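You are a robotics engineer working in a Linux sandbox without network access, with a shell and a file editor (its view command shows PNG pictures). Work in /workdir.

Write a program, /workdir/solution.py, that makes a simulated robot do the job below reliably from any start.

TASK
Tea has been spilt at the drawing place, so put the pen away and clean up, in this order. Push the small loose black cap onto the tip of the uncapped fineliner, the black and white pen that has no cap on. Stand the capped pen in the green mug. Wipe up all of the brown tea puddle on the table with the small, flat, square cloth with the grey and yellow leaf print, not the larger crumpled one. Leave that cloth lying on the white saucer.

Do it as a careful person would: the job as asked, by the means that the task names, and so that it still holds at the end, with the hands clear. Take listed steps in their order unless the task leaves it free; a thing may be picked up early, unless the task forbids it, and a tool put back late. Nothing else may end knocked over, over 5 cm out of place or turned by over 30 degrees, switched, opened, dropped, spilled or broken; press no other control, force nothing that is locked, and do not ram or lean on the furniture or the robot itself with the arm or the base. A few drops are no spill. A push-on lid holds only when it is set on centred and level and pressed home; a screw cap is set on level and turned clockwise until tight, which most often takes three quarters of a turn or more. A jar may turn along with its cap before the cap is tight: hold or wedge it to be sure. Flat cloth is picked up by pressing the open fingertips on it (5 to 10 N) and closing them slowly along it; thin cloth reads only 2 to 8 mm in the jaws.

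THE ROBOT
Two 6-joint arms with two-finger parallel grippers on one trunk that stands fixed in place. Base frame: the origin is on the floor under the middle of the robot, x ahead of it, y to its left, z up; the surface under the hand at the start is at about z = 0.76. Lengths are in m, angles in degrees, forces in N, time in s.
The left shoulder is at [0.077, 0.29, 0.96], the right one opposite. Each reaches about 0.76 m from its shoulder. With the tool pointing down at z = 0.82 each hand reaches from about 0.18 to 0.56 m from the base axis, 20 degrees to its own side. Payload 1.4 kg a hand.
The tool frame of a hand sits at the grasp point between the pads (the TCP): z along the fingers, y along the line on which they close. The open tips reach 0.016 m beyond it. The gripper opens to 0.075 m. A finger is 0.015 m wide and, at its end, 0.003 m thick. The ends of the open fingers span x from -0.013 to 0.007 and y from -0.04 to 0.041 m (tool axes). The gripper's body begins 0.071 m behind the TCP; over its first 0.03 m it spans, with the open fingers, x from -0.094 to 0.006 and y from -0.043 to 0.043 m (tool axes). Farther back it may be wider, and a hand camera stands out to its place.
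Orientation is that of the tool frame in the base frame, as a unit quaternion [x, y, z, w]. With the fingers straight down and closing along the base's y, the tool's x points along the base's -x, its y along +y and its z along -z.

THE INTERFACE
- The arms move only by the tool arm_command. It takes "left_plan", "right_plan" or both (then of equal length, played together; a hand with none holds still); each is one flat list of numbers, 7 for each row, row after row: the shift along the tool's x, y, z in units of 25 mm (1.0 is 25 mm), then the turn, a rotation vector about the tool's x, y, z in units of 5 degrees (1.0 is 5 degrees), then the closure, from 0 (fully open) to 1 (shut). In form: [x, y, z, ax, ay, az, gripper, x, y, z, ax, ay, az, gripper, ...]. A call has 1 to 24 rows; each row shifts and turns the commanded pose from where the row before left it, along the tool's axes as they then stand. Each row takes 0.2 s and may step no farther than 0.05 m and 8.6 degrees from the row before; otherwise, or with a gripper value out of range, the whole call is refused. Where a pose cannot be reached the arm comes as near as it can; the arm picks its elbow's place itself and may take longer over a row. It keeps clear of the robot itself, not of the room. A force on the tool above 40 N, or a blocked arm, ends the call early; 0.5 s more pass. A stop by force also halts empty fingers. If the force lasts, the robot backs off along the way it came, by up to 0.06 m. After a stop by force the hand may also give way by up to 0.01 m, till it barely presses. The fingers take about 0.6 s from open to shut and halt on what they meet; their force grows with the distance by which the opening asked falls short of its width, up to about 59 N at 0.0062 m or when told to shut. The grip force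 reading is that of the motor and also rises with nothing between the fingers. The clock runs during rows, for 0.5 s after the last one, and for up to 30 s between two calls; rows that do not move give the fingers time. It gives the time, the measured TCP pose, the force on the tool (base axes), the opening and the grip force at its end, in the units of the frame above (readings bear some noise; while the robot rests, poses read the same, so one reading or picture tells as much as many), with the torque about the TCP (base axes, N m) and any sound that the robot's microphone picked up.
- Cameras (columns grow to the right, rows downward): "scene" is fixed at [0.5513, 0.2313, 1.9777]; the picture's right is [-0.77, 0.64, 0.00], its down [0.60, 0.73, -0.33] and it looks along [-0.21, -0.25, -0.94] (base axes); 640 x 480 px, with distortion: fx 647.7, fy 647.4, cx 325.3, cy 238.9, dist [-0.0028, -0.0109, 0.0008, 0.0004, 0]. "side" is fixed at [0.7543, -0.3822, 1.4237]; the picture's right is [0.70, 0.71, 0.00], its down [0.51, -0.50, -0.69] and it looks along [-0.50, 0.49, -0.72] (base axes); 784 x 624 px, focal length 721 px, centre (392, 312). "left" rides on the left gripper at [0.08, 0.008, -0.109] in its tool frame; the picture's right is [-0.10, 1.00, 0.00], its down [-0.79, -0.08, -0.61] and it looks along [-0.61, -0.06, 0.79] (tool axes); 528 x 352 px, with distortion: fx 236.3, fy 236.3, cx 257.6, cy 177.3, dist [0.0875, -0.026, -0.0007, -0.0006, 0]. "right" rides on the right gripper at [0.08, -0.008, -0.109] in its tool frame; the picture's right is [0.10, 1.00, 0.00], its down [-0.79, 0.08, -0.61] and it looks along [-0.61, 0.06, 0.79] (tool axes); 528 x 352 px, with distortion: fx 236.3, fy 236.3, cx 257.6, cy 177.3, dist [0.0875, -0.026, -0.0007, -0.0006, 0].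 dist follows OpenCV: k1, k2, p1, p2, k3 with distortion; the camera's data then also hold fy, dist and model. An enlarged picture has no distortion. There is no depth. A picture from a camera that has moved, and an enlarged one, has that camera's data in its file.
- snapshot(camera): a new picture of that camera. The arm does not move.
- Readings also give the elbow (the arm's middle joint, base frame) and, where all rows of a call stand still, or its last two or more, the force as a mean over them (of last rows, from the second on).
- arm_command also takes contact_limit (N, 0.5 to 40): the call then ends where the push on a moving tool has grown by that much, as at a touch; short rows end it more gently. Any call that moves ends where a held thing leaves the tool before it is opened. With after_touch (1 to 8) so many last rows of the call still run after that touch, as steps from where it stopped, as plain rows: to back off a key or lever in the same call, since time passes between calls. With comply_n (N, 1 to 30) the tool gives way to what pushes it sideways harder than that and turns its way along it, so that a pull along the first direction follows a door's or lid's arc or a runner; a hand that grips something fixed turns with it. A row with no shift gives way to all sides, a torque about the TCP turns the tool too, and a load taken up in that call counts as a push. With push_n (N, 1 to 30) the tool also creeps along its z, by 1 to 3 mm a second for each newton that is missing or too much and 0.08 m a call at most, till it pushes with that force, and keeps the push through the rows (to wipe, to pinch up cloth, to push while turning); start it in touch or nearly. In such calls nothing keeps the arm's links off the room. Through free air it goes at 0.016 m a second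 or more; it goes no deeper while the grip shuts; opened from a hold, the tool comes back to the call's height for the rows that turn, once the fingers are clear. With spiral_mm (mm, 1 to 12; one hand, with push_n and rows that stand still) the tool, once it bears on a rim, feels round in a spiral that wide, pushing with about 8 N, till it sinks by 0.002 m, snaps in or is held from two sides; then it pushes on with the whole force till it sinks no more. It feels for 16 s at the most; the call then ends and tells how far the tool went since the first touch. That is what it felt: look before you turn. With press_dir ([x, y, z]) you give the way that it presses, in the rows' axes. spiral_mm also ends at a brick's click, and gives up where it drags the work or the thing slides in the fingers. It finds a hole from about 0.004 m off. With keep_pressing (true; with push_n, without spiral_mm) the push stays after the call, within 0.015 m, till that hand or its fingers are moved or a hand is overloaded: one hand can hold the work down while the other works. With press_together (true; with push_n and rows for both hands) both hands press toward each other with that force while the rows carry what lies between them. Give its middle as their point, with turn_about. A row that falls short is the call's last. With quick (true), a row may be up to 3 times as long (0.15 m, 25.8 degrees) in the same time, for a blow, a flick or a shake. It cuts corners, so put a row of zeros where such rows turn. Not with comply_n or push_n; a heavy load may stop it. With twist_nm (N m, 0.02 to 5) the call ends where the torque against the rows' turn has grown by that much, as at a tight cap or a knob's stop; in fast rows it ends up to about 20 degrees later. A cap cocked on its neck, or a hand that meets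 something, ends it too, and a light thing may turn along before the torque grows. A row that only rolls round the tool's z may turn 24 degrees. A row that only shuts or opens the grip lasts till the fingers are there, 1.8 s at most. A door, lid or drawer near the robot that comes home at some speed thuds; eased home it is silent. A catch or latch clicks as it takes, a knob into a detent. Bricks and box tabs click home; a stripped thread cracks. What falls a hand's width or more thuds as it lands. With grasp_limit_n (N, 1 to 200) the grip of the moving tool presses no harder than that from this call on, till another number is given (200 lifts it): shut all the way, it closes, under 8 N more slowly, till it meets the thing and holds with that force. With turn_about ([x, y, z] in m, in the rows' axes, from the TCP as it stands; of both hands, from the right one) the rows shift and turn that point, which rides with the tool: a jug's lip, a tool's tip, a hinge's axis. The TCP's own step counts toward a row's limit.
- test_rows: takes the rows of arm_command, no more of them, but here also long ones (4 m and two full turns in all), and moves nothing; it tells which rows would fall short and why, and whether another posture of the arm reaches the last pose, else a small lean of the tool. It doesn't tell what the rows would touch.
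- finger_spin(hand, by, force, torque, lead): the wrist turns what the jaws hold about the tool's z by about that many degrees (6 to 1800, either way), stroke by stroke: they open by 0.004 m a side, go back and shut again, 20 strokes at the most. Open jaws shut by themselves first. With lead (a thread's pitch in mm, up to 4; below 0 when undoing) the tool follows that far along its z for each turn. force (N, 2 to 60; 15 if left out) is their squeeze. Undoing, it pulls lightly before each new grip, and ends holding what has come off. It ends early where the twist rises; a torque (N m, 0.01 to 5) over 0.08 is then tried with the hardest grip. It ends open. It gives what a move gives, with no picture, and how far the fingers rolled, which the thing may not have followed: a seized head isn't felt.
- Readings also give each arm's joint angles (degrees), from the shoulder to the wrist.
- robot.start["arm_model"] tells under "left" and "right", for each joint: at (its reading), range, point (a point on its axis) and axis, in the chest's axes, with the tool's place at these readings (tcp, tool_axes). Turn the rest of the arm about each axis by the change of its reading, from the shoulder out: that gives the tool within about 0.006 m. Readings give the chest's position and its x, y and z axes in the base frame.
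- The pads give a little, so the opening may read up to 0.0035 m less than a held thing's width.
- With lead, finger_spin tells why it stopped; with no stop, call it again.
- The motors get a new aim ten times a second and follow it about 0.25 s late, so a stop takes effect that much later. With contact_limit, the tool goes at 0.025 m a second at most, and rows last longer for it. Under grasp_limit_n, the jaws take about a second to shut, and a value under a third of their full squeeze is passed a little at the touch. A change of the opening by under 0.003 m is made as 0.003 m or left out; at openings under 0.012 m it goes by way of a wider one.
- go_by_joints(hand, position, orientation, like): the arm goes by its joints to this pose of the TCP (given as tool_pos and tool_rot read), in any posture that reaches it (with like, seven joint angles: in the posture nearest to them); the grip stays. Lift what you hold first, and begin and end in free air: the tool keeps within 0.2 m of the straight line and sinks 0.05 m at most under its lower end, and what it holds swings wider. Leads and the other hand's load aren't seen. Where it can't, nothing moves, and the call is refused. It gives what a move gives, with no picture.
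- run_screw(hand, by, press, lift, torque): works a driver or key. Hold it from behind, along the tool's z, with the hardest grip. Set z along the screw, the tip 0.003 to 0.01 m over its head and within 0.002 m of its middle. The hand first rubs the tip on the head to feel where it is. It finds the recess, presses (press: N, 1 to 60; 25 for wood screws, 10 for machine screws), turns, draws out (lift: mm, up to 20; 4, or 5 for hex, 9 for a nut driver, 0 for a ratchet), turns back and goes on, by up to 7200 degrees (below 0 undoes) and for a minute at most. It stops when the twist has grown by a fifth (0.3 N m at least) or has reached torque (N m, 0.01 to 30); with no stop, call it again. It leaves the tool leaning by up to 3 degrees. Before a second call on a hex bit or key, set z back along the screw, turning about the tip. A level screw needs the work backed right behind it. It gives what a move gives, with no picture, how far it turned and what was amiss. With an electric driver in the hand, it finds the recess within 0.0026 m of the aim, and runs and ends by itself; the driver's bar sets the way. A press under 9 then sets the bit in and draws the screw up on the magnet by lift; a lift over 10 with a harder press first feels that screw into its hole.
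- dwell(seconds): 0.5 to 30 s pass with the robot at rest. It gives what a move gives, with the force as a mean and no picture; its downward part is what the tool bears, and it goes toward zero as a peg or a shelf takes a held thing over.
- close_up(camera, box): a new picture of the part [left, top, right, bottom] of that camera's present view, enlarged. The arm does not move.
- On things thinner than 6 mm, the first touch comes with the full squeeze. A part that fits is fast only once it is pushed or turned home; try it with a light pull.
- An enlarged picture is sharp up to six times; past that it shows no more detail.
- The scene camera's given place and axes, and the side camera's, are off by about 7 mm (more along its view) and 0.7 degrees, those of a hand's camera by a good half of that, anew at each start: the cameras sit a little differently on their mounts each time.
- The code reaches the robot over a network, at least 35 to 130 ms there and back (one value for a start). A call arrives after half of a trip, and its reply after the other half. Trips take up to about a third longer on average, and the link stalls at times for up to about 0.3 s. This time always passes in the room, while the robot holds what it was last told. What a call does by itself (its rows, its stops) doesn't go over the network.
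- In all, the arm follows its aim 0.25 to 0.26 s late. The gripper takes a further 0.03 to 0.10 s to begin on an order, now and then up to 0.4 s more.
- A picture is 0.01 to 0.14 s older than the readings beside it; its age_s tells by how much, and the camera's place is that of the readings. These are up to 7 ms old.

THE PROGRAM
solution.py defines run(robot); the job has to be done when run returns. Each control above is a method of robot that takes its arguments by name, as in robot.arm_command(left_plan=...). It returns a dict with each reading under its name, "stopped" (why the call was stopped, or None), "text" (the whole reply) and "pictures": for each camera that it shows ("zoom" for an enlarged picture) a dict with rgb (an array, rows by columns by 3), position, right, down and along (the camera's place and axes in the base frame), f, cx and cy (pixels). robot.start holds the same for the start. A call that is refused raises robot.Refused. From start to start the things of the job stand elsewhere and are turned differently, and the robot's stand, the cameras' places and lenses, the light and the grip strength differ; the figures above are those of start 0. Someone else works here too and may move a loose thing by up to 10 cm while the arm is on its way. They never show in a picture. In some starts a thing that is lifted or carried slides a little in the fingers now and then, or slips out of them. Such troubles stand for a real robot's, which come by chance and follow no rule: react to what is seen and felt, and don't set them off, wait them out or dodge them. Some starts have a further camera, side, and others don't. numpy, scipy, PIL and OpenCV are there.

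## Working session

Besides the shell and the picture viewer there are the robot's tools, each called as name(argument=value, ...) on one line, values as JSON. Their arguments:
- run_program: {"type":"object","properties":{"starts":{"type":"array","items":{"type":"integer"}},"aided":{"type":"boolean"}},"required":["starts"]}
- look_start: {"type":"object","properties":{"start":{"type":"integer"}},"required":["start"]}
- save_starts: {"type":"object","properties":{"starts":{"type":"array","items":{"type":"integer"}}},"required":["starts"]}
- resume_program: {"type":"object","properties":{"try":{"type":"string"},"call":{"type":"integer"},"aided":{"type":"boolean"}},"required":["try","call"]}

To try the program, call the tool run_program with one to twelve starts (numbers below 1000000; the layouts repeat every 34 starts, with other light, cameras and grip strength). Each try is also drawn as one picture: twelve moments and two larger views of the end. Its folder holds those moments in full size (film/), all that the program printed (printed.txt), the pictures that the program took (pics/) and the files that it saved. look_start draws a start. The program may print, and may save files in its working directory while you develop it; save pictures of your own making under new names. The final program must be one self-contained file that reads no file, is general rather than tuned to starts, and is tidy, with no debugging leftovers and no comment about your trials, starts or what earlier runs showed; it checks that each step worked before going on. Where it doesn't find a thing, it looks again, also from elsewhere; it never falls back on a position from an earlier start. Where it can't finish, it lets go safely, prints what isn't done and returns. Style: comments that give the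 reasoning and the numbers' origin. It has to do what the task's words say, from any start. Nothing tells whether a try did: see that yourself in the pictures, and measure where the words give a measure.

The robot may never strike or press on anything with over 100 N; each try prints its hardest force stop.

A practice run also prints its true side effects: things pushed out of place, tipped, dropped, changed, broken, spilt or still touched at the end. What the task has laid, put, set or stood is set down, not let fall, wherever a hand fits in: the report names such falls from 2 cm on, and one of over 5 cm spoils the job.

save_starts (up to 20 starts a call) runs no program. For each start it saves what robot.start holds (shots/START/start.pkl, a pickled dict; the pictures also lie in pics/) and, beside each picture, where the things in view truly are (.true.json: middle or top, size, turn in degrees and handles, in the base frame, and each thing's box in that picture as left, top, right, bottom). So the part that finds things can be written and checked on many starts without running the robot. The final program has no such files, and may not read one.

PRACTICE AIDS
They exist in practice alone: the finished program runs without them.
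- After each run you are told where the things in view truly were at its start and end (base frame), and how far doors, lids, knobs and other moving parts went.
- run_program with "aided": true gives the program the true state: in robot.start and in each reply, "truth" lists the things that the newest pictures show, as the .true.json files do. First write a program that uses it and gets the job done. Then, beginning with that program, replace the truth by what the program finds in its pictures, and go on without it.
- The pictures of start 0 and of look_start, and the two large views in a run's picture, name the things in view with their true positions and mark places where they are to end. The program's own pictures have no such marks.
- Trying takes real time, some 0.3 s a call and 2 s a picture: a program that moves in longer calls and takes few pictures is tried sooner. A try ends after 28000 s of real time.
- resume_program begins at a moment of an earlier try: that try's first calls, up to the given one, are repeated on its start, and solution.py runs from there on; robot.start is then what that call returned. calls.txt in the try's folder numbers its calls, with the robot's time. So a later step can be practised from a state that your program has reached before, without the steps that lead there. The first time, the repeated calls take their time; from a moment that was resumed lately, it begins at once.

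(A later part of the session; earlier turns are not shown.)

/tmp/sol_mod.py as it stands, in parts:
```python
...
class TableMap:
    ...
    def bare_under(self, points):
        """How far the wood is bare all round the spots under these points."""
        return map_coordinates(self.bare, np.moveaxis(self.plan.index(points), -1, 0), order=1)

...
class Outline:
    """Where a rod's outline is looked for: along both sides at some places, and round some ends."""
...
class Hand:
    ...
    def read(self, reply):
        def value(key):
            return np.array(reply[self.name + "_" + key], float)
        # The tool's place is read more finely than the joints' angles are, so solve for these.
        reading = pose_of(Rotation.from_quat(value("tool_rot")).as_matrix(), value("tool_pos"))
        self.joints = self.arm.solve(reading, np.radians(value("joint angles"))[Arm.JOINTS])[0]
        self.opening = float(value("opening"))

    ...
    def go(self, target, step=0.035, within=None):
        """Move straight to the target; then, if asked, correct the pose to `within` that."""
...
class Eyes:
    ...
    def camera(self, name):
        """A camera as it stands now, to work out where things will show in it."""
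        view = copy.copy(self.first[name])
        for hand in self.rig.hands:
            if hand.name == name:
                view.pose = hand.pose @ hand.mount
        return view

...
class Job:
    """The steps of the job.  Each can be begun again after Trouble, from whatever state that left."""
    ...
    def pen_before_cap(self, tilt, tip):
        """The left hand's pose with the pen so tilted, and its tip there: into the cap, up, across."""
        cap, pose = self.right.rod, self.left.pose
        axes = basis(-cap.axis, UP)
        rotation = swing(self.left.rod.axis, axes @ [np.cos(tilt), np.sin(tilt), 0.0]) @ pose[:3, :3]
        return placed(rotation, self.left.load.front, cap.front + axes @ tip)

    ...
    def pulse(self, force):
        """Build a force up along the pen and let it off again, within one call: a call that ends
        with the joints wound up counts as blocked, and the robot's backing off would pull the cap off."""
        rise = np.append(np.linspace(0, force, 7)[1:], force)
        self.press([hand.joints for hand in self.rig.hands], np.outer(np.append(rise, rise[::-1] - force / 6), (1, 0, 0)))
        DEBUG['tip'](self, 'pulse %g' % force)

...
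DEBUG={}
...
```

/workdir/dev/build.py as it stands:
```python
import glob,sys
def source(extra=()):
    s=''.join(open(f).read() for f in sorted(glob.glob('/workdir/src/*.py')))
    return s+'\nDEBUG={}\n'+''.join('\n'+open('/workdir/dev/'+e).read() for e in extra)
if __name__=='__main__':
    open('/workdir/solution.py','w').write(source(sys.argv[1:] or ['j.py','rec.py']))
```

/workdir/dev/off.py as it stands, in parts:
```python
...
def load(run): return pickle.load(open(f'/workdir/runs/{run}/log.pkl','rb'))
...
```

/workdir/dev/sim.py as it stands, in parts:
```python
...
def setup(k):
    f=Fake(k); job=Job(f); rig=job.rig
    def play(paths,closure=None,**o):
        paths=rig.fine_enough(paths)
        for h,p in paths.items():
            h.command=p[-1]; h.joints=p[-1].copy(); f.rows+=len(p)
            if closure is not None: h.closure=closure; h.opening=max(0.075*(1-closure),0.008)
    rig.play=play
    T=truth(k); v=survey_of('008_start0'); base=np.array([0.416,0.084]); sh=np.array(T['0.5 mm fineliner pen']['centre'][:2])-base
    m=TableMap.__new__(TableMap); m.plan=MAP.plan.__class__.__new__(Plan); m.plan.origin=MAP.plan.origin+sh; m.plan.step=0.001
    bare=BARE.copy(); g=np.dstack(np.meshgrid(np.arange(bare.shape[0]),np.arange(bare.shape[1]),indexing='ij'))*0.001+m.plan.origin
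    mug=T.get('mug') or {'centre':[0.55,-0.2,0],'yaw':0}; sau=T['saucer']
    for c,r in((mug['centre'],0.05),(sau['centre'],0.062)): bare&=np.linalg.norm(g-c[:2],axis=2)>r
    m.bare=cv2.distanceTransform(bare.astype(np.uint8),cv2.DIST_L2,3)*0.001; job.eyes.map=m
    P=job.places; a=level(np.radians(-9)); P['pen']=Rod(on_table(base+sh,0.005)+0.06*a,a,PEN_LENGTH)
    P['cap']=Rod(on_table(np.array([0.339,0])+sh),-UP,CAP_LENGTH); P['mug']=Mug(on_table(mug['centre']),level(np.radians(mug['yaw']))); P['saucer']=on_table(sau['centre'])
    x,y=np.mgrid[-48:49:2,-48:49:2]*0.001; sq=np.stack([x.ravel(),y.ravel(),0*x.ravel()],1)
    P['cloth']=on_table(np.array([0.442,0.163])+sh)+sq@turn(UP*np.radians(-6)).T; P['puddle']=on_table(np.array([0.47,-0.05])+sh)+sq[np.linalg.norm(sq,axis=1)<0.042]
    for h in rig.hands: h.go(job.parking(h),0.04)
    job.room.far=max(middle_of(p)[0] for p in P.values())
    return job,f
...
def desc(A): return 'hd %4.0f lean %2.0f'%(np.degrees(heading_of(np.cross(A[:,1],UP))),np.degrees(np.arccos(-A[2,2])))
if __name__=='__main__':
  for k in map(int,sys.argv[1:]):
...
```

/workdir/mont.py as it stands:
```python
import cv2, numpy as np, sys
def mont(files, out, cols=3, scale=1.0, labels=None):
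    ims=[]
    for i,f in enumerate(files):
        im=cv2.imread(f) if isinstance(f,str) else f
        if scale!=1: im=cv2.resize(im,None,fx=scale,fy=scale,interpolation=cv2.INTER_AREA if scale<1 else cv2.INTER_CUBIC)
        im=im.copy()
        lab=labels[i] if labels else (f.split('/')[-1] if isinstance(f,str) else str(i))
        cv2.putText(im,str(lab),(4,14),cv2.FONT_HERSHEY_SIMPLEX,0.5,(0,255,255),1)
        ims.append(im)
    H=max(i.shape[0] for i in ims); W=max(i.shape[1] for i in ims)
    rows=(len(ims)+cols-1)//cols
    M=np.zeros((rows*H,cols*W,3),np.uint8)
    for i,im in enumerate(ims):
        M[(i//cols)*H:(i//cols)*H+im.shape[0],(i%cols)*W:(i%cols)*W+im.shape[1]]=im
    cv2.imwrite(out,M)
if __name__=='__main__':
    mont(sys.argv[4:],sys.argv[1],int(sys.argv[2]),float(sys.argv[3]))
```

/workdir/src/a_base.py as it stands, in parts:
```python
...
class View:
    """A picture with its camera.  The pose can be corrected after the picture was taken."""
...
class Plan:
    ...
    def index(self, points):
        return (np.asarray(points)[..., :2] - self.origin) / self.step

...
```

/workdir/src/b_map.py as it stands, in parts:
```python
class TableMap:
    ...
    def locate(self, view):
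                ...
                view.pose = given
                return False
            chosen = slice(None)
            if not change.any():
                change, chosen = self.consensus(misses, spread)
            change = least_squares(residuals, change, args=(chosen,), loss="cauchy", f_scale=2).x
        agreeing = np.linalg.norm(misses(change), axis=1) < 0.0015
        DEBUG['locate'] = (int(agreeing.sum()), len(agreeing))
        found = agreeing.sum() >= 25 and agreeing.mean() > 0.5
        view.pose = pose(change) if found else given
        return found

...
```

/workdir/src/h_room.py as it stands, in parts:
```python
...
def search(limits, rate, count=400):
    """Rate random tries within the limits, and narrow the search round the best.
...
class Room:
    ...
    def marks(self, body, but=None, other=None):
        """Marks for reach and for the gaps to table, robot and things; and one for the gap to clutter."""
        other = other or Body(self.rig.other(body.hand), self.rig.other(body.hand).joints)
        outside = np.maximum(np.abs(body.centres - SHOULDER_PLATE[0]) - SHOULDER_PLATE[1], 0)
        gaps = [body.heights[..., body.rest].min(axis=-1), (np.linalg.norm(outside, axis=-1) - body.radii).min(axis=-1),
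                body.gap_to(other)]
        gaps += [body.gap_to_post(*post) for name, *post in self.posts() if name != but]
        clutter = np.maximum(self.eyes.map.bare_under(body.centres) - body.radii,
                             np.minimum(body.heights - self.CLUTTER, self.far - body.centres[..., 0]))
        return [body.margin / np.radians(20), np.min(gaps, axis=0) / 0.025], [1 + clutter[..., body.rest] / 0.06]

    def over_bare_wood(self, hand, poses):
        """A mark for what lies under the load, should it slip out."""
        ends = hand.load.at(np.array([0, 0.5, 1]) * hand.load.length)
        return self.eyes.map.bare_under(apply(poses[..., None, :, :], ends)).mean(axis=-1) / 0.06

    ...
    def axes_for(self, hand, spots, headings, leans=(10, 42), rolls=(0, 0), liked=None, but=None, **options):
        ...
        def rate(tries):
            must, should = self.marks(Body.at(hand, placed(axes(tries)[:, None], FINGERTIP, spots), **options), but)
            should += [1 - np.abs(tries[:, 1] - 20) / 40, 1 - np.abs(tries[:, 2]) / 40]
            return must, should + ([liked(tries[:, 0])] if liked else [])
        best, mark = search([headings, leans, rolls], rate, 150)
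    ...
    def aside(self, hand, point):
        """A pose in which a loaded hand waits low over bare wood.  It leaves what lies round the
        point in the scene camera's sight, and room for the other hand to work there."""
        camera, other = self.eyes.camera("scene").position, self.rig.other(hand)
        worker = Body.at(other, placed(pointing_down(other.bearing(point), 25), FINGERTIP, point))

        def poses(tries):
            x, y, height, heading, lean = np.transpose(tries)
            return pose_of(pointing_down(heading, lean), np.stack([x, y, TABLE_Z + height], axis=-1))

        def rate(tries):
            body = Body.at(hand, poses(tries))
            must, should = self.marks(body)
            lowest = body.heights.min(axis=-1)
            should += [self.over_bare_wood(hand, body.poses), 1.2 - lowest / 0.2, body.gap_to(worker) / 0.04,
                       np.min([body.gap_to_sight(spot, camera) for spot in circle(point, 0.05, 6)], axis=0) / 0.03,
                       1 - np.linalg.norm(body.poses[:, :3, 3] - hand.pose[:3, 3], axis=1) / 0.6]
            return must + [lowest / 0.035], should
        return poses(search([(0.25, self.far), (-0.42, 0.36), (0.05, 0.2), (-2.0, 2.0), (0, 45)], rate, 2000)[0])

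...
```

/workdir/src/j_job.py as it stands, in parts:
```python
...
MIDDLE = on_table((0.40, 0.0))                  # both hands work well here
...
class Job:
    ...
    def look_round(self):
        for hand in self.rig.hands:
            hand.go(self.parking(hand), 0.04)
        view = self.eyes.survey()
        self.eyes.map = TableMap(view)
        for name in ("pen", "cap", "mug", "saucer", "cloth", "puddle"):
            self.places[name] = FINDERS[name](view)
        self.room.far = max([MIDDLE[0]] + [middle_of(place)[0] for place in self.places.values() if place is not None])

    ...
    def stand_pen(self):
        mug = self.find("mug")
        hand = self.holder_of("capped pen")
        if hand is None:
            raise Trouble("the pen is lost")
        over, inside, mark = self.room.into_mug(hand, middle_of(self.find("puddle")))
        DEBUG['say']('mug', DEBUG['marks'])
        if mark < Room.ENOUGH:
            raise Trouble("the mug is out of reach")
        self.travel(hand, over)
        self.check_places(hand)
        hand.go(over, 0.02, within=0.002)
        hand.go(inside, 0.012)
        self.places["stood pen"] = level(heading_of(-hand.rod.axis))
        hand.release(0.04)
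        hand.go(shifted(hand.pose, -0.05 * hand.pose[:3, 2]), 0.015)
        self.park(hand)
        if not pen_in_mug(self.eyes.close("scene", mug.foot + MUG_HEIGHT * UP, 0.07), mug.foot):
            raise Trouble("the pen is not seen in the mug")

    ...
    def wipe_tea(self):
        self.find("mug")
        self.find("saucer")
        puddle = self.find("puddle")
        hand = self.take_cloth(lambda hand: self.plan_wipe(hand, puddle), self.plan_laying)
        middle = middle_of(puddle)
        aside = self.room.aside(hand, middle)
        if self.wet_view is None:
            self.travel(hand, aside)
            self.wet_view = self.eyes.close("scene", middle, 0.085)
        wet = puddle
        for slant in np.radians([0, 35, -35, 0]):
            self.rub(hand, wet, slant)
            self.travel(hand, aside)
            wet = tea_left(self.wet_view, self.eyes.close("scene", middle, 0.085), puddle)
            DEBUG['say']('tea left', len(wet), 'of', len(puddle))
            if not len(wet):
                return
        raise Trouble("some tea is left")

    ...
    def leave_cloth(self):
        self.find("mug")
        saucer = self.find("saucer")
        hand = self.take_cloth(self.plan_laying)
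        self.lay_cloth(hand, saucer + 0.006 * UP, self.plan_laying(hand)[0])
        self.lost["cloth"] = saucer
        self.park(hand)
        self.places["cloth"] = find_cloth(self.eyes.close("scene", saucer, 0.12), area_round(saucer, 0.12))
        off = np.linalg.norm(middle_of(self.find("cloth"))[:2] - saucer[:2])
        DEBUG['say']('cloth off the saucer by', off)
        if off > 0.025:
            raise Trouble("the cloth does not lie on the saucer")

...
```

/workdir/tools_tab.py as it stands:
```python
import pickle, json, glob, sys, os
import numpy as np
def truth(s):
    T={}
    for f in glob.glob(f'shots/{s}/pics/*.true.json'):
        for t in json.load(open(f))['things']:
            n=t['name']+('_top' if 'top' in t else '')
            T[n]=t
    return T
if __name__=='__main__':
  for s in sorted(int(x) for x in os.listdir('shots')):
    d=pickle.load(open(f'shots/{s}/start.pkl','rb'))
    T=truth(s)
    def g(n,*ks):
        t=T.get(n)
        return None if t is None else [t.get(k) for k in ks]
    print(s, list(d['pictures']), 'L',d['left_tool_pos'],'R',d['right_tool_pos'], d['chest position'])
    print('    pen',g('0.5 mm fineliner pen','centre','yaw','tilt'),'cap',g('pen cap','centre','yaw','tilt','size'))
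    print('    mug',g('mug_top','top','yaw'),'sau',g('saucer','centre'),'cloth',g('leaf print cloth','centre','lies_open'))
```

```bash
cd /workdir && python3 - <<'E'
p='src/h_room.py'; s=open(p).read()
a=s.index('        clutter = np.maximum('); b=s.index('    def over_bare_wood')
s=s[:a]+'''        bare = self.eyes.map.bare_under(body.centres)
        low = np.maximum(bare - body.radii, body.heights - self.CLUTTER)[..., body.rest]
        tall = np.maximum(bare, self.far - body.centres[..., 0]) - body.radii
        return [body.margin / np.radians(20), np.min(gaps, axis=0) / 0.025], [1 + low / 0.06, 0.7 + tall / 0.08]

'''+s[b:]
s=s.replace("and one for the gap to clutter","and two for the gaps to clutter").replace("search([(0.25, self.far),","search([(0.25, self.far - 0.07),")
s=s.replace('''            should += [1 - np.abs(tries[:, 1] - 20) / 40, 1 - np.abs(tries[:, 2]) / 40]
''','''            should += list(1 - np.abs(tries - [np.mean(headings), 20, 0]).T / [[8], [40], [40]])
''')
open(p,'w').write(s)
p='src/j_job.py'; s=open(p).read()
s=s.replace("self.room.far = max([MIDDLE[0]]","self.room.far = 0.05 + max([MIDDLE[0]]")
open(p,'w').write(s)
p='dev/sim.py'; s=open(p).read()
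s=s.replace("job.room.far=max(","job.room.far=0.05+max(")
open(p,'w').write(s)
E
python3 dev/sim.py 0 19 8 | tr '\n' ';' | sed 's/==/\n/g; s/  */ /g; s/lean //g; s/hd //g'; python3 dev/build.py
```

```text
 0 6s rows 183;pen -9 19 1.43;aside [ 0.32 0.16 0.07 -1.42 33.03] [1.52 2.65 0.95 0.99 0.9 0.96 0.81];cap 34 20 1.44;meet 1.31 [ 0.4 -0.07 0.89] [-94. 30. 23. 120.] should 1.02;mug 0.97 [49. 18. -2.] 52 38;left | -11 20 1.23 | -3 25 1.04 | -60 21 1.64;right | 65 29 1.09 | 10 22 1.01 | 41 20 1.04;
 19 7s rows 186;pen -9 19 1.43;aside [ 0.46 0.02 0.08 -1.13 43.52] [1.46 1.06 1.06 0.98 0.99 1.38 0.89];cap 27 20 1.06;meet 1.49 [ 0.39 -0.07 0.89] [-108. 30. 21. 118.] should 1.00;mug 0.98 [51. 18. -2.] 52 38;left | -13 20 1.23 | -32 42 0.75 | -67 25 1.01;right | 76 21 1.16 | -6 39 0.74 | 26 21 1.03;
 8 8s rows 193;pen -9 19 1.43;aside [ 0.51 0.12 0.08 -1.24 40.9 ] [1.56 1.05 1.05 0.96 1.04 2.03 0.89];cap 31 20 1.03;meet 1.19 [ 0.3 -0.09 0.86] [-86. 23. -3. 124.] should 1.00;mug 1.00 [65. 20. 3.] 62 41;left | -9 20 1.23 | -11 24 0.96 | -49 21 1.92;right | 54 42 -0.24 | 22 24 1.11 | 34 21 1.92;
```

run_program(starts=[0,19,8], aided=true)

```text
start 0: the program ran to its end; ended at 16 s after 10 calls; force stops 0; side effects: none; picture: runs/016_start0/film.png
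truly, at the start (base frame, m): 0.5 mm fineliner pen middle [0.416, 0.084, 0.765], turned -99.0 degrees; mug top [0.477, -0.18, 0.767], turned -2.0 degrees; leaf print cloth middle [0.442, 0.163, 0.763], its own corners [[0.397, 0.215, 0.762], [0.392, 0.205, 0.766], [0.488, 0.206, 0.766], [0.493, 0.204, 0.762]], 55% lying open; saucer middle [0.321, -0.177, 0.769], turned -165.0 degrees; mug middle [0.495, -0.181, 0.807], turned -2.0 degrees; pen cap middle [0.339, 0.0, 0.779], turned -90.0 degrees; pressed cranesbill middle [0.343, 0.276, 0.773], turned -90.0 degrees; pressed rock rose middle [0.323, 0.306, 0.773], turned -90.0 degrees; pressed flowering sprig middle [0.443, 0.288, 0.773], turned -90.0 degrees; pressed dandelion leaf middle [0.371, 0.335, 0.773], turned -90.0 degrees; magnifying glass middle [0.4, -0.429, 0.764], turned -90.0 degrees; flower press board middle [0.396, 0.331, 0.766], turned -91.0 degrees; blotting board middle [0.404, 0.338, 0.772], turned -90.0 degrees; round glass cup middle [0.557, 0.214, 0.794], turned -48.0 degrees; pressed seed head middle [0.344, 0.395, 0.773], turned -90.0 degrees; lemongrass bunch middle [0.592, 0.149, 0.875], turned -90.0 degrees
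truly, at the end (base frame, m): 0.5 mm fineliner pen middle [0.416, 0.084, 0.765], turned -99.0 degrees; mug top [0.477, -0.18, 0.767], turned -2.0 degrees; leaf print cloth middle [0.442, 0.163, 0.763], its own corners [[0.397, 0.215, 0.762], [0.392, 0.205, 0.766], [0.488, 0.206, 0.766], [0.493, 0.204, 0.762]], 55% lying open; saucer middle [0.321, -0.177, 0.769], turned -165.0 degrees; pen cap middle [0.339, 0.0, 0.779], turned -90.0 degrees; pressed cranesbill middle [0.343, 0.276, 0.773], turned -90.0 degrees; round glass cup middle [0.557, 0.214, 0.794], turned -48.0 degrees; pressed flowering sprig middle [0.443, 0.288, 0.773], turned -90.0 degrees; lemongrass bunch middle [0.592, 0.149, 0.875], turned -90.0 degrees; lemongrass vase middle [0.622, 0.122, 0.796], turned -90.0 degrees; pressed rock rose middle [0.323, 0.306, 0.773], turned -90.0 degrees; flower press board middle [0.396, 0.331, 0.766], turned -91.0 degrees; pressed dandelion leaf middle [0.371, 0.335, 0.773], turned -90.0 degrees; blotting board middle [0.404, 0.338, 0.772], turned -90.0 degrees; rose petal middle [0.65, 0.167, 0.763], turned 80.0 degrees; mug middle [0.495, -0.181, 0.807], turned -2.0 degrees
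truly, parts that move: phone side button slides from 0 (shut) to 1 (open) mm: -0 at the start, -0 to -0 on the way, -0 at the end
[10 14s] cpu 5
Traceback (most recent call last):
  File "solution.py", line 1928, in run
    try: experiment(rec)
         ~~~~~~~~~~^^^^^
  File "solution.py", line 1879, in experiment
    try: _job_run(robot)
         ~~~~~~~~^^^^^^^
  File "solution.py", line 1834, in run
    step()
    ~~~~^^
  File "solution.py", line 1637, in cap_pen
    self.fetch(left, "pen")
    ~~~~~~~~~~^^^^^^^^^^^^^
  File "solution.py", line 1547, in fetch
    self.pick(hand, name, rod, axes, back)
    ~~~~~~~~~^^^^^^^^^^^^^^^^^^^^^^^^^^^^^
  File "solution.py", line 1511, in pick
    view = self.check_places(hand) if height else self.eyes.look(hand)
           ~~~~~~~~~~~~~~~~~^^^^^^
  File "solution.py", line 1453, in check_places
    views = [self.eyes.whole("scene")] + [seen_from_hand] * seen_from_hand.located
                                         ~~~~~~~~~~~~~~~~~^~~~~~~~~~~~~~~~~~~~~~~~
TypeError: can't multiply sequence by non-int of type 'numpy.bool'

start 19: the program ran to its end; ended at 14 s after 11 calls; force stops 0; side effects: none; picture: runs/016_start19/film.png
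truly, at the start (base frame, m): 0.5 mm fineliner pen middle [0.416, 0.034, 0.765], turned -99.0 degrees; mug top [0.485, -0.244, 0.767], turned 76.0 degrees; leaf print cloth middle [0.442, 0.113, 0.763], its own corners [[0.397, 0.165, 0.762], [0.392, 0.155, 0.766], [0.488, 0.156, 0.766], [0.493, 0.154, 0.762]], 55% lying open; saucer middle [0.338, -0.21, 0.769], turned -132.0 degrees; mug middle [0.489, -0.227, 0.807], turned 76.0 degrees; pressed seed head middle [0.344, 0.345, 0.773], turned -90.0 degrees; pressed dandelion middle [0.398, 0.357, 0.773], turned -90.0 degrees; mobile phone middle [0.397, 0.453, 0.764], turned -89.0 degrees; pen cap middle [0.339, -0.05, 0.779], turned -90.0 degrees; pressed dandelion leaf middle [0.371, 0.285, 0.773], turned -90.0 degrees; pressed rock rose middle [0.323, 0.256, 0.773], turned -90.0 degrees; blotting board middle [0.404, 0.288, 0.772], turned -90.0 degrees; 0.3 mm fineliner pen middle [0.415, 0.54, 0.765], turned -101.0 degrees; flower press board middle [0.396, 0.281, 0.766], turned -91.0 degrees; magnifying glass middle [0.45, 0.508, 0.764], turned -5.0 degrees; pressed daisy middle [0.473, 0.334, 0.774], turned -90.0 degrees
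truly, at the end (base frame, m): 0.5 mm fineliner pen middle [0.416, 0.034, 0.765], turned -99.0 degrees; mug top [0.485, -0.244, 0.767], turned 76.0 degrees; leaf print cloth middle [0.442, 0.113, 0.763], its own corners [[0.397, 0.165, 0.762], [0.392, 0.155, 0.766], [0.488, 0.156, 0.766], [0.493, 0.154, 0.762]], 55% lying open; saucer middle [0.338, -0.21, 0.769], turned -132.0 degrees; pen cap middle [0.339, -0.05, 0.779], turned -90.0 degrees; pressed cranesbill middle [0.343, 0.226, 0.773], turned -90.0 degrees; round glass cup middle [0.557, 0.164, 0.794], turned -48.0 degrees; pressed flowering sprig middle [0.443, 0.238, 0.773], turned -90.0 degrees; lemongrass bunch middle [0.592, 0.099, 0.875], turned -90.0 degrees; pressed rock rose middle [0.323, 0.256, 0.773], turned -90.0 degrees; lemongrass vase middle [0.622, 0.072, 0.796], turned -90.0 degrees; flower press board middle [0.396, 0.281, 0.766], turned -91.0 degrees; pressed dandelion leaf middle [0.371, 0.285, 0.773], turned -90.0 degrees; blotting board middle [0.404, 0.288, 0.772], turned -90.0 degrees; rose petal middle [0.65, 0.117, 0.763], turned 80.0 degrees; magnifying glass middle [0.4, -0.479, 0.764], turned -90.0 degrees
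[11 14s] cpu 5
Traceback (most recent call last):
  File "solution.py", line 1928, in run
    try: experiment(rec)
         ~~~~~~~~~~^^^^^
  File "solution.py", line 1879, in experiment
    try: _job_run(robot)
         ~~~~~~~~^^^^^^^
  File "solution.py", line 1834, in run
    step()
    ~~~~^^
  File "solution.py", line 1637, in cap_pen
    self.fetch(left, "pen")
    ~~~~~~~~~~^^^^^^^^^^^^^
  File "solution.py", line 1547, in fetch
    self.pick(hand, name, rod, axes, back)
    ~~~~~~~~~^^^^^^^^^^^^^^^^^^^^^^^^^^^^^
  File "solution.py", line 1511, in pick
    view = self.check_places(hand) if height else self.eyes.look(hand)
           ~~~~~~~~~~~~~~~~~^^^^^^
  File "solution.py", line 1453, in check_places
    views = [self.eyes.whole("scene")] + [seen_from_hand] * seen_from_hand.located
                                         ~~~~~~~~~~~~~~~~~^~~~~~~~~~~~~~~~~~~~~~~~
TypeError: can't multiply sequence by non-int of type 'numpy.bool'

start 8: the program ran to its end; ended at 15 s after 10 calls; force stops 0; side effects: none; picture: runs/016_start8/film.png
truly, at the start (base frame, m): 0.5 mm fineliner pen middle [0.466, 0.134, 0.765], turned -99.0 degrees; mug top [0.555, -0.184, 0.767], turned -120.0 degrees; leaf print cloth middle [0.492, 0.213, 0.763], its own corners [[0.447, 0.265, 0.762], [0.442, 0.255, 0.766], [0.538, 0.256, 0.766], [0.543, 0.254, 0.762]], 55% lying open; saucer middle [0.379, -0.107, 0.769], turned 126.0 degrees; pen cap middle [0.389, 0.05, 0.779], turned -90.0 degrees; pressed cranesbill middle [0.393, 0.326, 0.773], turned -90.0 degrees; pressed rock rose middle [0.373, 0.356, 0.773], turned -90.0 degrees; pressed flowering sprig middle [0.493, 0.338, 0.773], turned -90.0 degrees; pressed dandelion leaf middle [0.421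, 0.385, 0.773], turned -90.0 degrees; flower press board middle [0.446, 0.381, 0.766], turned -91.0 degrees; blotting board middle [0.454, 0.388, 0.772], turned -90.0 degrees; mug middle [0.546, -0.2, 0.807], turned -120.0 degrees; round glass cup middle [0.607, 0.264, 0.794], turned -48.0 degrees; pressed seed head middle [0.394, 0.445, 0.773], turned -90.0 degrees; lemongrass bunch middle [0.642, 0.199, 0.875], turned -90.0 degrees; magnifying glass middle [0.45, -0.379, 0.764], turned -90.0 degrees
truly, at the end (base frame, m): 0.5 mm fineliner pen middle [0.466, 0.134, 0.765], turned -99.0 degrees; mug top [0.555, -0.184, 0.767], turned -120.0 degrees; leaf print cloth middle [0.492, 0.213, 0.763], its own corners [[0.447, 0.265, 0.762], [0.442, 0.255, 0.766], [0.538, 0.256, 0.766], [0.543, 0.254, 0.762]], 55% lying open; saucer middle [0.379, -0.107, 0.769], turned 126.0 degrees; pen cap middle [0.389, 0.05, 0.779], turned -90.0 degrees; pressed cranesbill middle [0.393, 0.326, 0.773], turned -90.0 degrees; round glass cup middle [0.607, 0.264, 0.794], turned -48.0 degrees; pressed flowering sprig middle [0.493, 0.338, 0.773], turned -90.0 degrees; lemongrass bunch middle [0.642, 0.199, 0.875], turned -90.0 degrees; lemongrass vase middle [0.672, 0.172, 0.796], turned -90.0 degrees; pressed rock rose middle [0.373, 0.356, 0.773], turned -90.0 degrees; flower press board middle [0.446, 0.381, 0.766], turned -91.0 degrees; pressed dandelion leaf middle [0.421, 0.385, 0.773], turned -90.0 degrees; blotting board middle [0.454, 0.388, 0.772], turned -90.0 degrees; rose petal middle [0.7, 0.217, 0.763], turned 80.0 degrees; rubber stamp middle [0.67, -0.07, 0.799], turned -90.0 degrees
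truly, parts that move: phone side button slides from 0 (shut) to 1 (open) mm: -0 at the start, -0 to -0 on the way, -0 at the end
[10 14s] cpu 5
Traceback (most recent call last):
  File "solution.py", line 1928, in run
    try: experiment(rec)
         ~~~~~~~~~~^^^^^
  File "solution.py", line 1879, in experiment
    try: _job_run(robot)
         ~~~~~~~~^^^^^^^
  File "solution.py", line 1834, in run
    step()
    ~~~~^^
  File "solution.py", line 1637, in cap_pen
    self.fetch(left, "pen")
    ~~~~~~~~~~^^^^^^^^^^^^^
  File "solution.py", line 1547, in fetch
    self.pick(hand, name, rod, axes, back)
    ~~~~~~~~~^^^^^^^^^^^^^^^^^^^^^^^^^^^^^
  File "solution.py", line 1511, in pick
    view = self.check_places(hand) if height else self.eyes.look(hand)
           ~~~~~~~~~~~~~~~~~^^^^^^
  File "solution.py", line 1453, in check_places
    views = [self.eyes.whole("scene")] + [seen_from_hand] * seen_from_hand.located
                                         ~~~~~~~~~~~~~~~~~^~~~~~~~~~~~~~~~~~~~~~~~
TypeError: can't multiply sequence by non-int of type 'numpy.bool'
```

```bash
cd /workdir && sed -i 's/found = agreeing.sum() >= 25 and agreeing.mean() > 0.5/found = bool(agreeing.sum() >= 25 and agreeing.mean() > 0.5)/' src/b_map.py && cat > dev/dry.py <<'E'
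# offline dry run of the whole flow with perception faked
import sys; sys.argv=[sys.argv[0]]+sys.argv[1:]
exec(open('/workdir/dev/sim.py').read().split("if __name__")[0])
for k in('pick','meet','tip','cloth'): DEBUG[k]=lambda *a:None
DEBUG['say']=print
View.shows_wood=lambda s,p:np.zeros(len(p),bool)
Outline.fit=lambda s,rod,*a:(rod,0.6)
def dry(k,change=None):
    job,f=setup(k); e=job.eyes
    def look(h): v=e.camera(h.name); v.located=True; return v
    e.look=look; e.whole=e.camera; e.close=lambda n,*a:e.camera(n); e.survey=lambda *a:e.camera('scene')
    G=globals(); G['pen_in_mug']=lambda *a:True; G['tea_left']=lambda *a:np.zeros((0,3)); G['find_cloth']=lambda v,a:job.places['saucer'][None]
    def enter(self,old=Job.enter_cap):
        old(self); self.left.go(self.pen_before_cap(0,(0.023,0,0))); return True
    job.enter_cap=lambda:enter(job); job.snap_cap=lambda:(job.pulse(15),True)[1]
    if change: change(job)
    return job
if __name__=='__main__':
    job=dry(int(sys.argv[1]))
    for s in(job.cap_pen,job.stand_pen,job.wipe_tea,job.leave_cloth,job.let_go): t=time.time(); s(); print(s.__name__,time.time()-t)
E
python3 dev/dry.py 0; python3 dev/build.py
```

```text
meeting (array([2.17, 1.82, 1.97, 1.48, 1.24, 2.46, 1.73, 2.99]), array([2.11, 1.63, 1.08, 1.13, 4.09, 1.78, 4.69, 1.43, 1.4 , 5.05, 2.44, 3.62]), array([ 0.4047, -0.0557,  0.8882, -1.6193,  0.5304,  0.3932,  2.2163]))
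cap_pen 3.5762336254119873
mug (array([1.72, 1.  , 4.45, 0.76]), array([4.27, 0.79, 0.54, 0.82]), array([ 0.6145,  0.1898, -0.0331]))
stand_pen 0.9900517463684082
cloth marks {'left': array([1.23, 1.04, 1.64]), 'right': array([1.09, 1.01, 1.04])}
wipe (array([1.71, 1.04]), array([1.35, 0.89, 0.92, 0.88, 0.88]), array([-0.0542, 24.7085, -4.8429]))
tea left 0 of 1369
wipe_tea 4.721930503845215
cloth off the saucer by 0.0
leave_cloth 0.8364055156707764
let_go 0.0006017684936523438
```

run_program(starts=[0,19], aided=true)

```text
start 0: the program ran to its end; ended at 157 s after 104 calls; force stops 0; side effects: leaf cloth is still touched; leaf cloth was laid on the spill, not wiped over it; picture: runs/017_start0/film.png
truly, at the start (base frame, m): 0.5 mm fineliner pen middle [0.416, 0.084, 0.765], turned -99.0 degrees; mug top [0.477, -0.18, 0.767], turned -2.0 degrees; leaf print cloth middle [0.442, 0.163, 0.763], its own corners [[0.397, 0.215, 0.762], [0.392, 0.205, 0.766], [0.488, 0.206, 0.766], [0.493, 0.204, 0.762]], 55% lying open; saucer middle [0.321, -0.177, 0.769], turned -165.0 degrees; mug middle [0.495, -0.181, 0.807], turned -2.0 degrees; pen cap middle [0.339, 0.0, 0.779], turned -90.0 degrees; pressed cranesbill middle [0.343, 0.276, 0.773], turned -90.0 degrees; pressed rock rose middle [0.323, 0.306, 0.773], turned -90.0 degrees; pressed flowering sprig middle [0.443, 0.288, 0.773], turned -90.0 degrees; pressed dandelion leaf middle [0.371, 0.335, 0.773], turned -90.0 degrees; magnifying glass middle [0.4, -0.429, 0.764], turned -90.0 degrees; flower press board middle [0.396, 0.331, 0.766], turned -91.0 degrees; blotting board middle [0.404, 0.338, 0.772], turned -90.0 degrees; round glass cup middle [0.557, 0.214, 0.794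], turned -48.0 degrees; pressed seed head middle [0.344, 0.395, 0.773], turned -90.0 degrees; lemongrass bunch middle [0.592, 0.149, 0.875], turned -90.0 degrees
truly, at the end (base frame, m): 0.5 mm fineliner pen middle [0.47, -0.193, 0.824], turned -52.0 degrees; mug top [0.477, -0.18, 0.767], turned -2.0 degrees; leaf print cloth middle [0.382, 0.073, 0.842], its own corners [[0.404, 0.101, 0.811], [0.412, 0.108, 0.83], [0.415, 0.044, 0.842], [0.415, 0.037, 0.834]], 22% lying open; saucer middle [0.321, -0.177, 0.769], turned -165.0 degrees; pressed cranesbill middle [0.343, 0.276, 0.773], turned -90.0 degrees; round glass cup middle [0.557, 0.214, 0.794], turned -48.0 degrees; pressed flowering sprig middle [0.443, 0.288, 0.773], turned -90.0 degrees; lemongrass bunch middle [0.592, 0.149, 0.875], turned -90.0 degrees; pressed rock rose middle [0.323, 0.306, 0.773], turned -90.0 degrees; lemongrass vase middle [0.622, 0.122, 0.796], turned -90.0 degrees; flower press board middle [0.396, 0.331, 0.766], turned -91.0 degrees; pressed dandelion leaf middle [0.371, 0.335, 0.773], turned -90.0 degrees; blotting board middle [0.404, 0.338, 0.772], turned -90.0 degrees; mug middle [0.495, -0.181, 0.807], turned -2.0 degrees; rose petal middle [0.65, 0.167, 0.763], turned 80.0 degrees; pen cap middle [0.453, -0.211, 0.875], turned -67.0 degrees
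truly, parts that move: phone side button slides from 0 (shut) to 1 (open) mm: -0 at the start, -0 to -0 on the way, -0 at the end
[68 82s] aim [-1.5  1.2  0. ] 13.1deg true [-3.2 -1.4 -0.2] 
[69 86s] enter [2.2 1.2 1.6] 13.2deg  
[70 88s] enter [ 3.8  0.4 -0.1] 13.1deg  
[71 91s] enter [ 5.6 -1.  -0.9] 13.7deg  
[72 93s] enter [ 7.7 -0.8 -0.7] 7.9deg  
[73 95s] enter [ 9.5 -1.2 -1.1] 2.4deg  
[74 96s] slide [17.5  0.4 -1. ] 1.9deg  
[75 98s] slide [22.9  0.5 -0.8] 1.5deg  
[76 101s] pulse 15 [23.7  0.6 -1.6] 2.0deg  snap
[80 112s] mug (array([1.67, 1.  , 4.44, 0.99]), array([4.31, 1.  , 0.94, 0.94]), array([ 0.8994,  0.3271, -0.0205]))
[90 131s] cloth marks {'left': array([1.24, 1.  , 1.71]), 'right': array([0.99, 0.99, 1.03])}
[99 144s] pressed left tip [438.5 165.7 763.7] open 74.5 F [-1.3, -1.4, 9.6]
[100 148s] shut left tip [440.1 168.3 763.5] open 7.7 F [0.3, -0.3, 10.1]
[102 151s] lifted left tip [441.6 168.4 837.5] open 7.7 F [-2.2, 0.8, -3.5]
[104 157s] wipe (array([1.18, 0.97]), array([1.43, 0.95, 0.94, 0.96, 0.77]), array([-0.1991, 21.754 , -9.2651]))
[104 157s] In wiping up the tea, the left hand cannot reach that far.
[104 157s] wipe (array([1.18, 0.97]), array([1.43, 0.95, 0.94, 0.96, 0.77]), array([-0.1991, 21.754 , -9.2651]))
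[104 157s] In wiping up the tea, the left hand cannot reach that far.
[104 157s] wipe (array([1.18, 0.97]), array([1.43, 0.95, 0.94, 0.96, 0.77]), array([-0.1991, 21.754 , -9.2651]))
[104 157s] In wiping up the tea, the left hand cannot reach that far.
[104 157s] wipe (array([1.18, 0.97]), array([1.43, 0.95, 0.94, 0.96, 0.77]), array([-0.1991, 21.754 , -9.2651]))
[104 157s] In wiping up the tea, the left hand cannot reach that far.
[104 157s] cpu 33
Traceback (most recent call last):
  File "solution.py", line 1928, in run
    try: experiment(rec)
         ~~~~~~~~~~^^^^^
  File "solution.py", line 1879, in experiment
    try: _job_run(robot)
         ~~~~~~~~^^^^^^^
  File "solution.py", line 1841, in run
    job.let_go()
    ~~~~~~~~~~^^
  File "solution.py", line 1820, in let_go
    self.set_down(hand)
    ~~~~~~~~~~~~~^^^^^^
  File "solution.py", line 1480, in set_down
    spot = max(circle(MIDDLE, 0.04, 8), key=self.eyes.map.bare_under)
  File "solution.py", line 314, in bare_under
    return map_coordinates(self.bare, np.moveaxis(self.plan.index(points), -1, 0), order=1)
RuntimeError: input and output rank must be > 0

start 19: the program ran to its end; ended at 217 s after 133 calls; force stops 0; side effects: none; picture: runs/017_start19/film.png
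truly, at the start (base frame, m): 0.5 mm fineliner pen middle [0.416, 0.034, 0.765], turned -99.0 degrees; mug top [0.485, -0.244, 0.767], turned 76.0 degrees; leaf print cloth middle [0.442, 0.113, 0.763], its own corners [[0.397, 0.165, 0.762], [0.392, 0.155, 0.766], [0.488, 0.156, 0.766], [0.493, 0.154, 0.762]], 55% lying open; saucer middle [0.338, -0.21, 0.769], turned -132.0 degrees; mug middle [0.489, -0.227, 0.807], turned 76.0 degrees; pressed seed head middle [0.344, 0.345, 0.773], turned -90.0 degrees; pressed dandelion middle [0.398, 0.357, 0.773], turned -90.0 degrees; mobile phone middle [0.397, 0.453, 0.764], turned -89.0 degrees; pen cap middle [0.339, -0.05, 0.779], turned -90.0 degrees; pressed dandelion leaf middle [0.371, 0.285, 0.773], turned -90.0 degrees; pressed rock rose middle [0.323, 0.256, 0.773], turned -90.0 degrees; blotting board middle [0.404, 0.288, 0.772], turned -90.0 degrees; 0.3 mm fineliner pen middle [0.415, 0.54, 0.765], turned -101.0 degrees; flower press board middle [0.396, 0.281, 0.766], turned -91.0 degrees; magnifying glass middle [0.45, 0.508, 0.764], turned -5.0 degrees; pressed daisy middle [0.473, 0.334, 0.774], turned -90.0 degrees
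truly, at the end (base frame, m): 0.5 mm fineliner pen middle [0.475, -0.254, 0.823], turned -76.0 degrees; mug top [0.485, -0.244, 0.767], turned 76.0 degrees; leaf print cloth middle [0.346, -0.213, 0.782], its own corners [[0.343, -0.171, 0.772], [0.332, -0.163, 0.775], [0.383, -0.21, 0.774], [0.375, -0.243, 0.777]], 23% lying open; saucer middle [0.338, -0.21, 0.769], turned -132.0 degrees; pressed seed head middle [0.344, 0.345, 0.773], turned -90.0 degrees; magnifying glass middle [0.4, -0.479, 0.764], turned -90.0 degrees; pressed dandelion middle [0.398, 0.357, 0.773], turned -90.0 degrees; pressed rock rose middle [0.323, 0.256, 0.773], turned -90.0 degrees; pressed dandelion leaf middle [0.371, 0.285, 0.773], turned -90.0 degrees; blotting board middle [0.404, 0.288, 0.772], turned -90.0 degrees; flower press board middle [0.396, 0.281, 0.766], turned -91.0 degrees; pencil middle [0.489, -0.65, 0.764], turned -90.0 degrees; pressed daisy middle [0.473, 0.334, 0.774], turned -90.0 degrees; pressed cranesbill middle [0.343, 0.226, 0.773], turned -90.0 degrees; pen cap middle [0.456, -0.272, 0.873], turned -70.0 degrees; pressed flowering sprig middle [0.443, 0.238, 0.773], turned -90.0 degrees
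truly, parts that move: ink pad lid turns from 0 (shut) to 170 (open) degrees: -0 at the start, -0 to -0 on the way, -0 at the end
0}
[37 50s] meeting (array([1.91, 2.9 , 1.17, 1.16, 1.1 , 1.93, 1.37, 2.52]), array([1.64, 2.15, 1.01, 1.23, 4.02, 2.09, 3.94, 1.44, 1.02, 5.29, 2.91, 1.97]), array([ 0.3   , -0.0738,  0.8638, -1.3051,  0.4806,  0.1044,  2.341 ]))
[46 60s] pen d [-2.9  1.1 -1.3] 0.3deg c 0.73 cap d [-0.3  0.  -1.3] 0.1deg c 0.95
[53 67s] pen d [-1.  -1.7  1. ] 0.2deg c 0.84 cap d [ 0.1 -0.  -0.1] 0.0deg c 0.94
[53 67s] aim [-11.7   0.9   1.2] 13.0deg true [-13.7  -0.2   1.7] 
[63 75s] pen d [ 4.6  1.1 -0.5] 0.5deg c 0.84 cap d [-2.5  0.1 -2.6] 0.1deg c 0.43
[63 75s] aim [-8.2  2.2 -1.2] 12.2deg true [-7.6  2.1 -0.6] 
[68 78s] pen d [ 0.8  0.2 -0.5] 0.1deg c 0.85 cap d [ 0.2  0.  -0.2] 0.3deg c 0.42
[68 78s] aim [-1.6  1.9 -0.2] 13.2deg true [0.  1.9 0.1] 
[69 82s] enter [-1.1  0.3 -1.2] 12.6deg  
[70 84s] enter [ 3.2  0.9 -1. ] 13.3deg  
[71 86s] enter [ 4.2 -0.1 -0.9] 13.8deg  
[72 88s] enter [ 5.6 -0.3 -0.8] 7.7deg  
[73 90s] enter [ 7.8  0.  -0.9] 2.2deg  
[74 92s] slide [13.   0.6 -1.6] 1.8deg  
[75 93s] slide [16.2  0.8 -1.4] 1.2deg  
[76 95s] slide [18.6  0.5 -1.3] 1.0deg  
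[77 96s] slide [19.8  0.5 -1.6] 0.9deg  
[78 97s] slide [20.5  0.7 -1.3] 0.9deg  
[79 101s] pulse 15 [22.   0.7 -2.8] 1.3deg  snap
[83 110s] mug (array([1.49, 1.  , 4.18, 0.94]), array([4.3 , 0.98, 0.8 , 0.91]), array([ 0.7962,  0.2778, -0.0576]))
[93 129s] cloth marks {'left': array([1.23, 1.  , 1.02]), 'right': array([1.23, 0.94, 1.18])}
[102 142s] pressed left tip [426.2 133.2 761.9] open 74.7 F [1.2, -2.9, 8.0]
[103 156s] shut left tip [426.1 135.6 762. ] open 6.3 F [-1.2, 0.1, 8.6]
[105 159s] lifted left tip [425.3 136.5 837.4] open 5.9 F [-0.2, -0.3, -3.2]
[107 165s] wipe (array([2.59, 1.01]), array([1.55, 0.98, 0.94, 0.75, 0.61]), array([ -0.3051,  30.0311, -15.744 ]))
[115 191s] rubbed left tip [ 429.7 -101.4  767.3] open 5.9 F [-3.3, 4.6, 1.0]
[119 198s] tea left 0 of 3961
[124 207s] In leaving the cloth on the saucer, the left hand cannot reach that far.
[133 216s] cloth marks {'left': array([-0.64,  1.01]), 'right': array([-0.64,  1.18])}
[133 216s] In leaving the cloth on the saucer, the cloth is out of reach.
[133 216s] cloth marks {'left': array([-0.64,  1.01]), 'right': array([-0.64,  1.18])}
[133 216s] In leaving the cloth on the saucer, the cloth is out of reach.
[133 216s] cloth marks {'left': array([-0.64,  1.01]), 'right': array([-0.64,  1.18])}
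[133 216s] In leaving the cloth on the saucer, the cloth is out of reach.
Not done: leaving the cloth on the saucer
[133 216s] cpu 33
```

```bash
cd /workdir && cat > dev/crops.py <<'E'
import sys,pickle; sys.path.insert(0,'/workdir')
from mont import mont
import cv2
ims=[];lab=[]
for run in sys.argv[3:]:
    for l,im in pickle.load(open(f'/workdir/runs/{run}/crops.pkl','rb')):
        ims.append(cv2.resize(im,(int(sys.argv[2]),)*2,interpolation=cv2.INTER_AREA)); lab.append(run.split('start')[1]+':'+l)
mont(ims,'/workdir/v/a.png',int(sys.argv[1]),labels=lab)
E
python3 dev/crops.py 6 260 017_start0 017_start19; head -12 runs/017_start0/printed.txt | cut -c1-200; head -4 runs/017_start19/printed.txt
```

```text
[10 14s] pick pen loc True (231, 321) moved [ 0.4 -0.4] 0.3deg c 0.57 {'mug': 0.0, 'saucer': 0.0, 'cloth': 0.0}
[12 17s] pick pen loc True (167, 260) moved [-0. -0.] 0.1deg c 0.59 {'mug': 0.0, 'saucer': 0.0, 'cloth': 0.0}
[22 35s] pick cap loc True (178, 244) moved [-0.2 -0.2] 0.0deg c 0.72 {'mug': 0.0, 'saucer': 0.0, 'cloth': 0.0}
[24 37s] pick cap loc True (145, 214) moved [-0.1 -0.2] 0.0deg c 0.75 {'mug': 0.0, 'saucer': 0.0, 'cloth': 0.0}
[33 48s] meeting (array([1.14, 2.52, 1.55, 2.08, 1.73, 1.9 , 1.99, 3.39]), array([1.99, 1.95, 1.05, 1.11, 4.3 , 2.14, 4.43, 2.3 , 1.64, 5.47, 1.69, 4.67]), array([ 0.383 , -0.0268,  0.89  , -1.8367,  
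[42 59s] pen d [-2.3 -0.4  1.9] 0.7deg c 0.76 cap d [ 0.7  0.1 -0.2] 0.3deg c 0.86
[52 70s] pen d [-1.3 -0.8  0.8] 0.0deg c 0.85 cap d [ 0.1 -0.1 -0. ] 0.1deg c 0.84
[52 70s] aim [-11.1   0.9   0.8] 13.1deg true [-13.   -1.1   1.3] 
[62 78s] pen d [ 1.3  1.1 -0.5] 0.2deg c 0.87 cap d [-0.1  0.1  0. ] 0.1deg c 0.83
[62 78s] aim [-4.8  3.  -1.6] 13.0deg true [-6.5  0.2 -2.2] 
[68 82s] pen d [ 0.1 -0.3 -0.1] 0.1deg c 0.86 cap d [ 0.1  0.  -0.2] 0.0deg c 0.82
[68 82s] aim [-1.5  1.2  0. ] 13.1deg true [-3.2 -1.4 -0.2] 
[11 14s] pick pen loc True (190, 262) moved [ 0.2 -0. ] 0.2deg c 0.75 {'mug': 0.0, 'saucer': 0.0, 'cloth': 0.0}
[16 19s] pick pen loc True (150, 218) moved [0.1 0. ] 0.1deg c 0.73 {'mug': 0.0, 'saucer': 0.0, 'cloth': 0.0}
[26 36s] pick cap loc True (165, 239) moved [-0.2 -0.6] 0.0deg c 0.57 {'mug': 0.0, 'saucer': 0.0, 'cloth': 0.0}
[28 38s] pick cap loc True (126, 208) moved [0.3 0. ] 0.0deg c 0.77 {'mug': 0.0, 'saucer': 0.0, 'cloth': 0.0}
```

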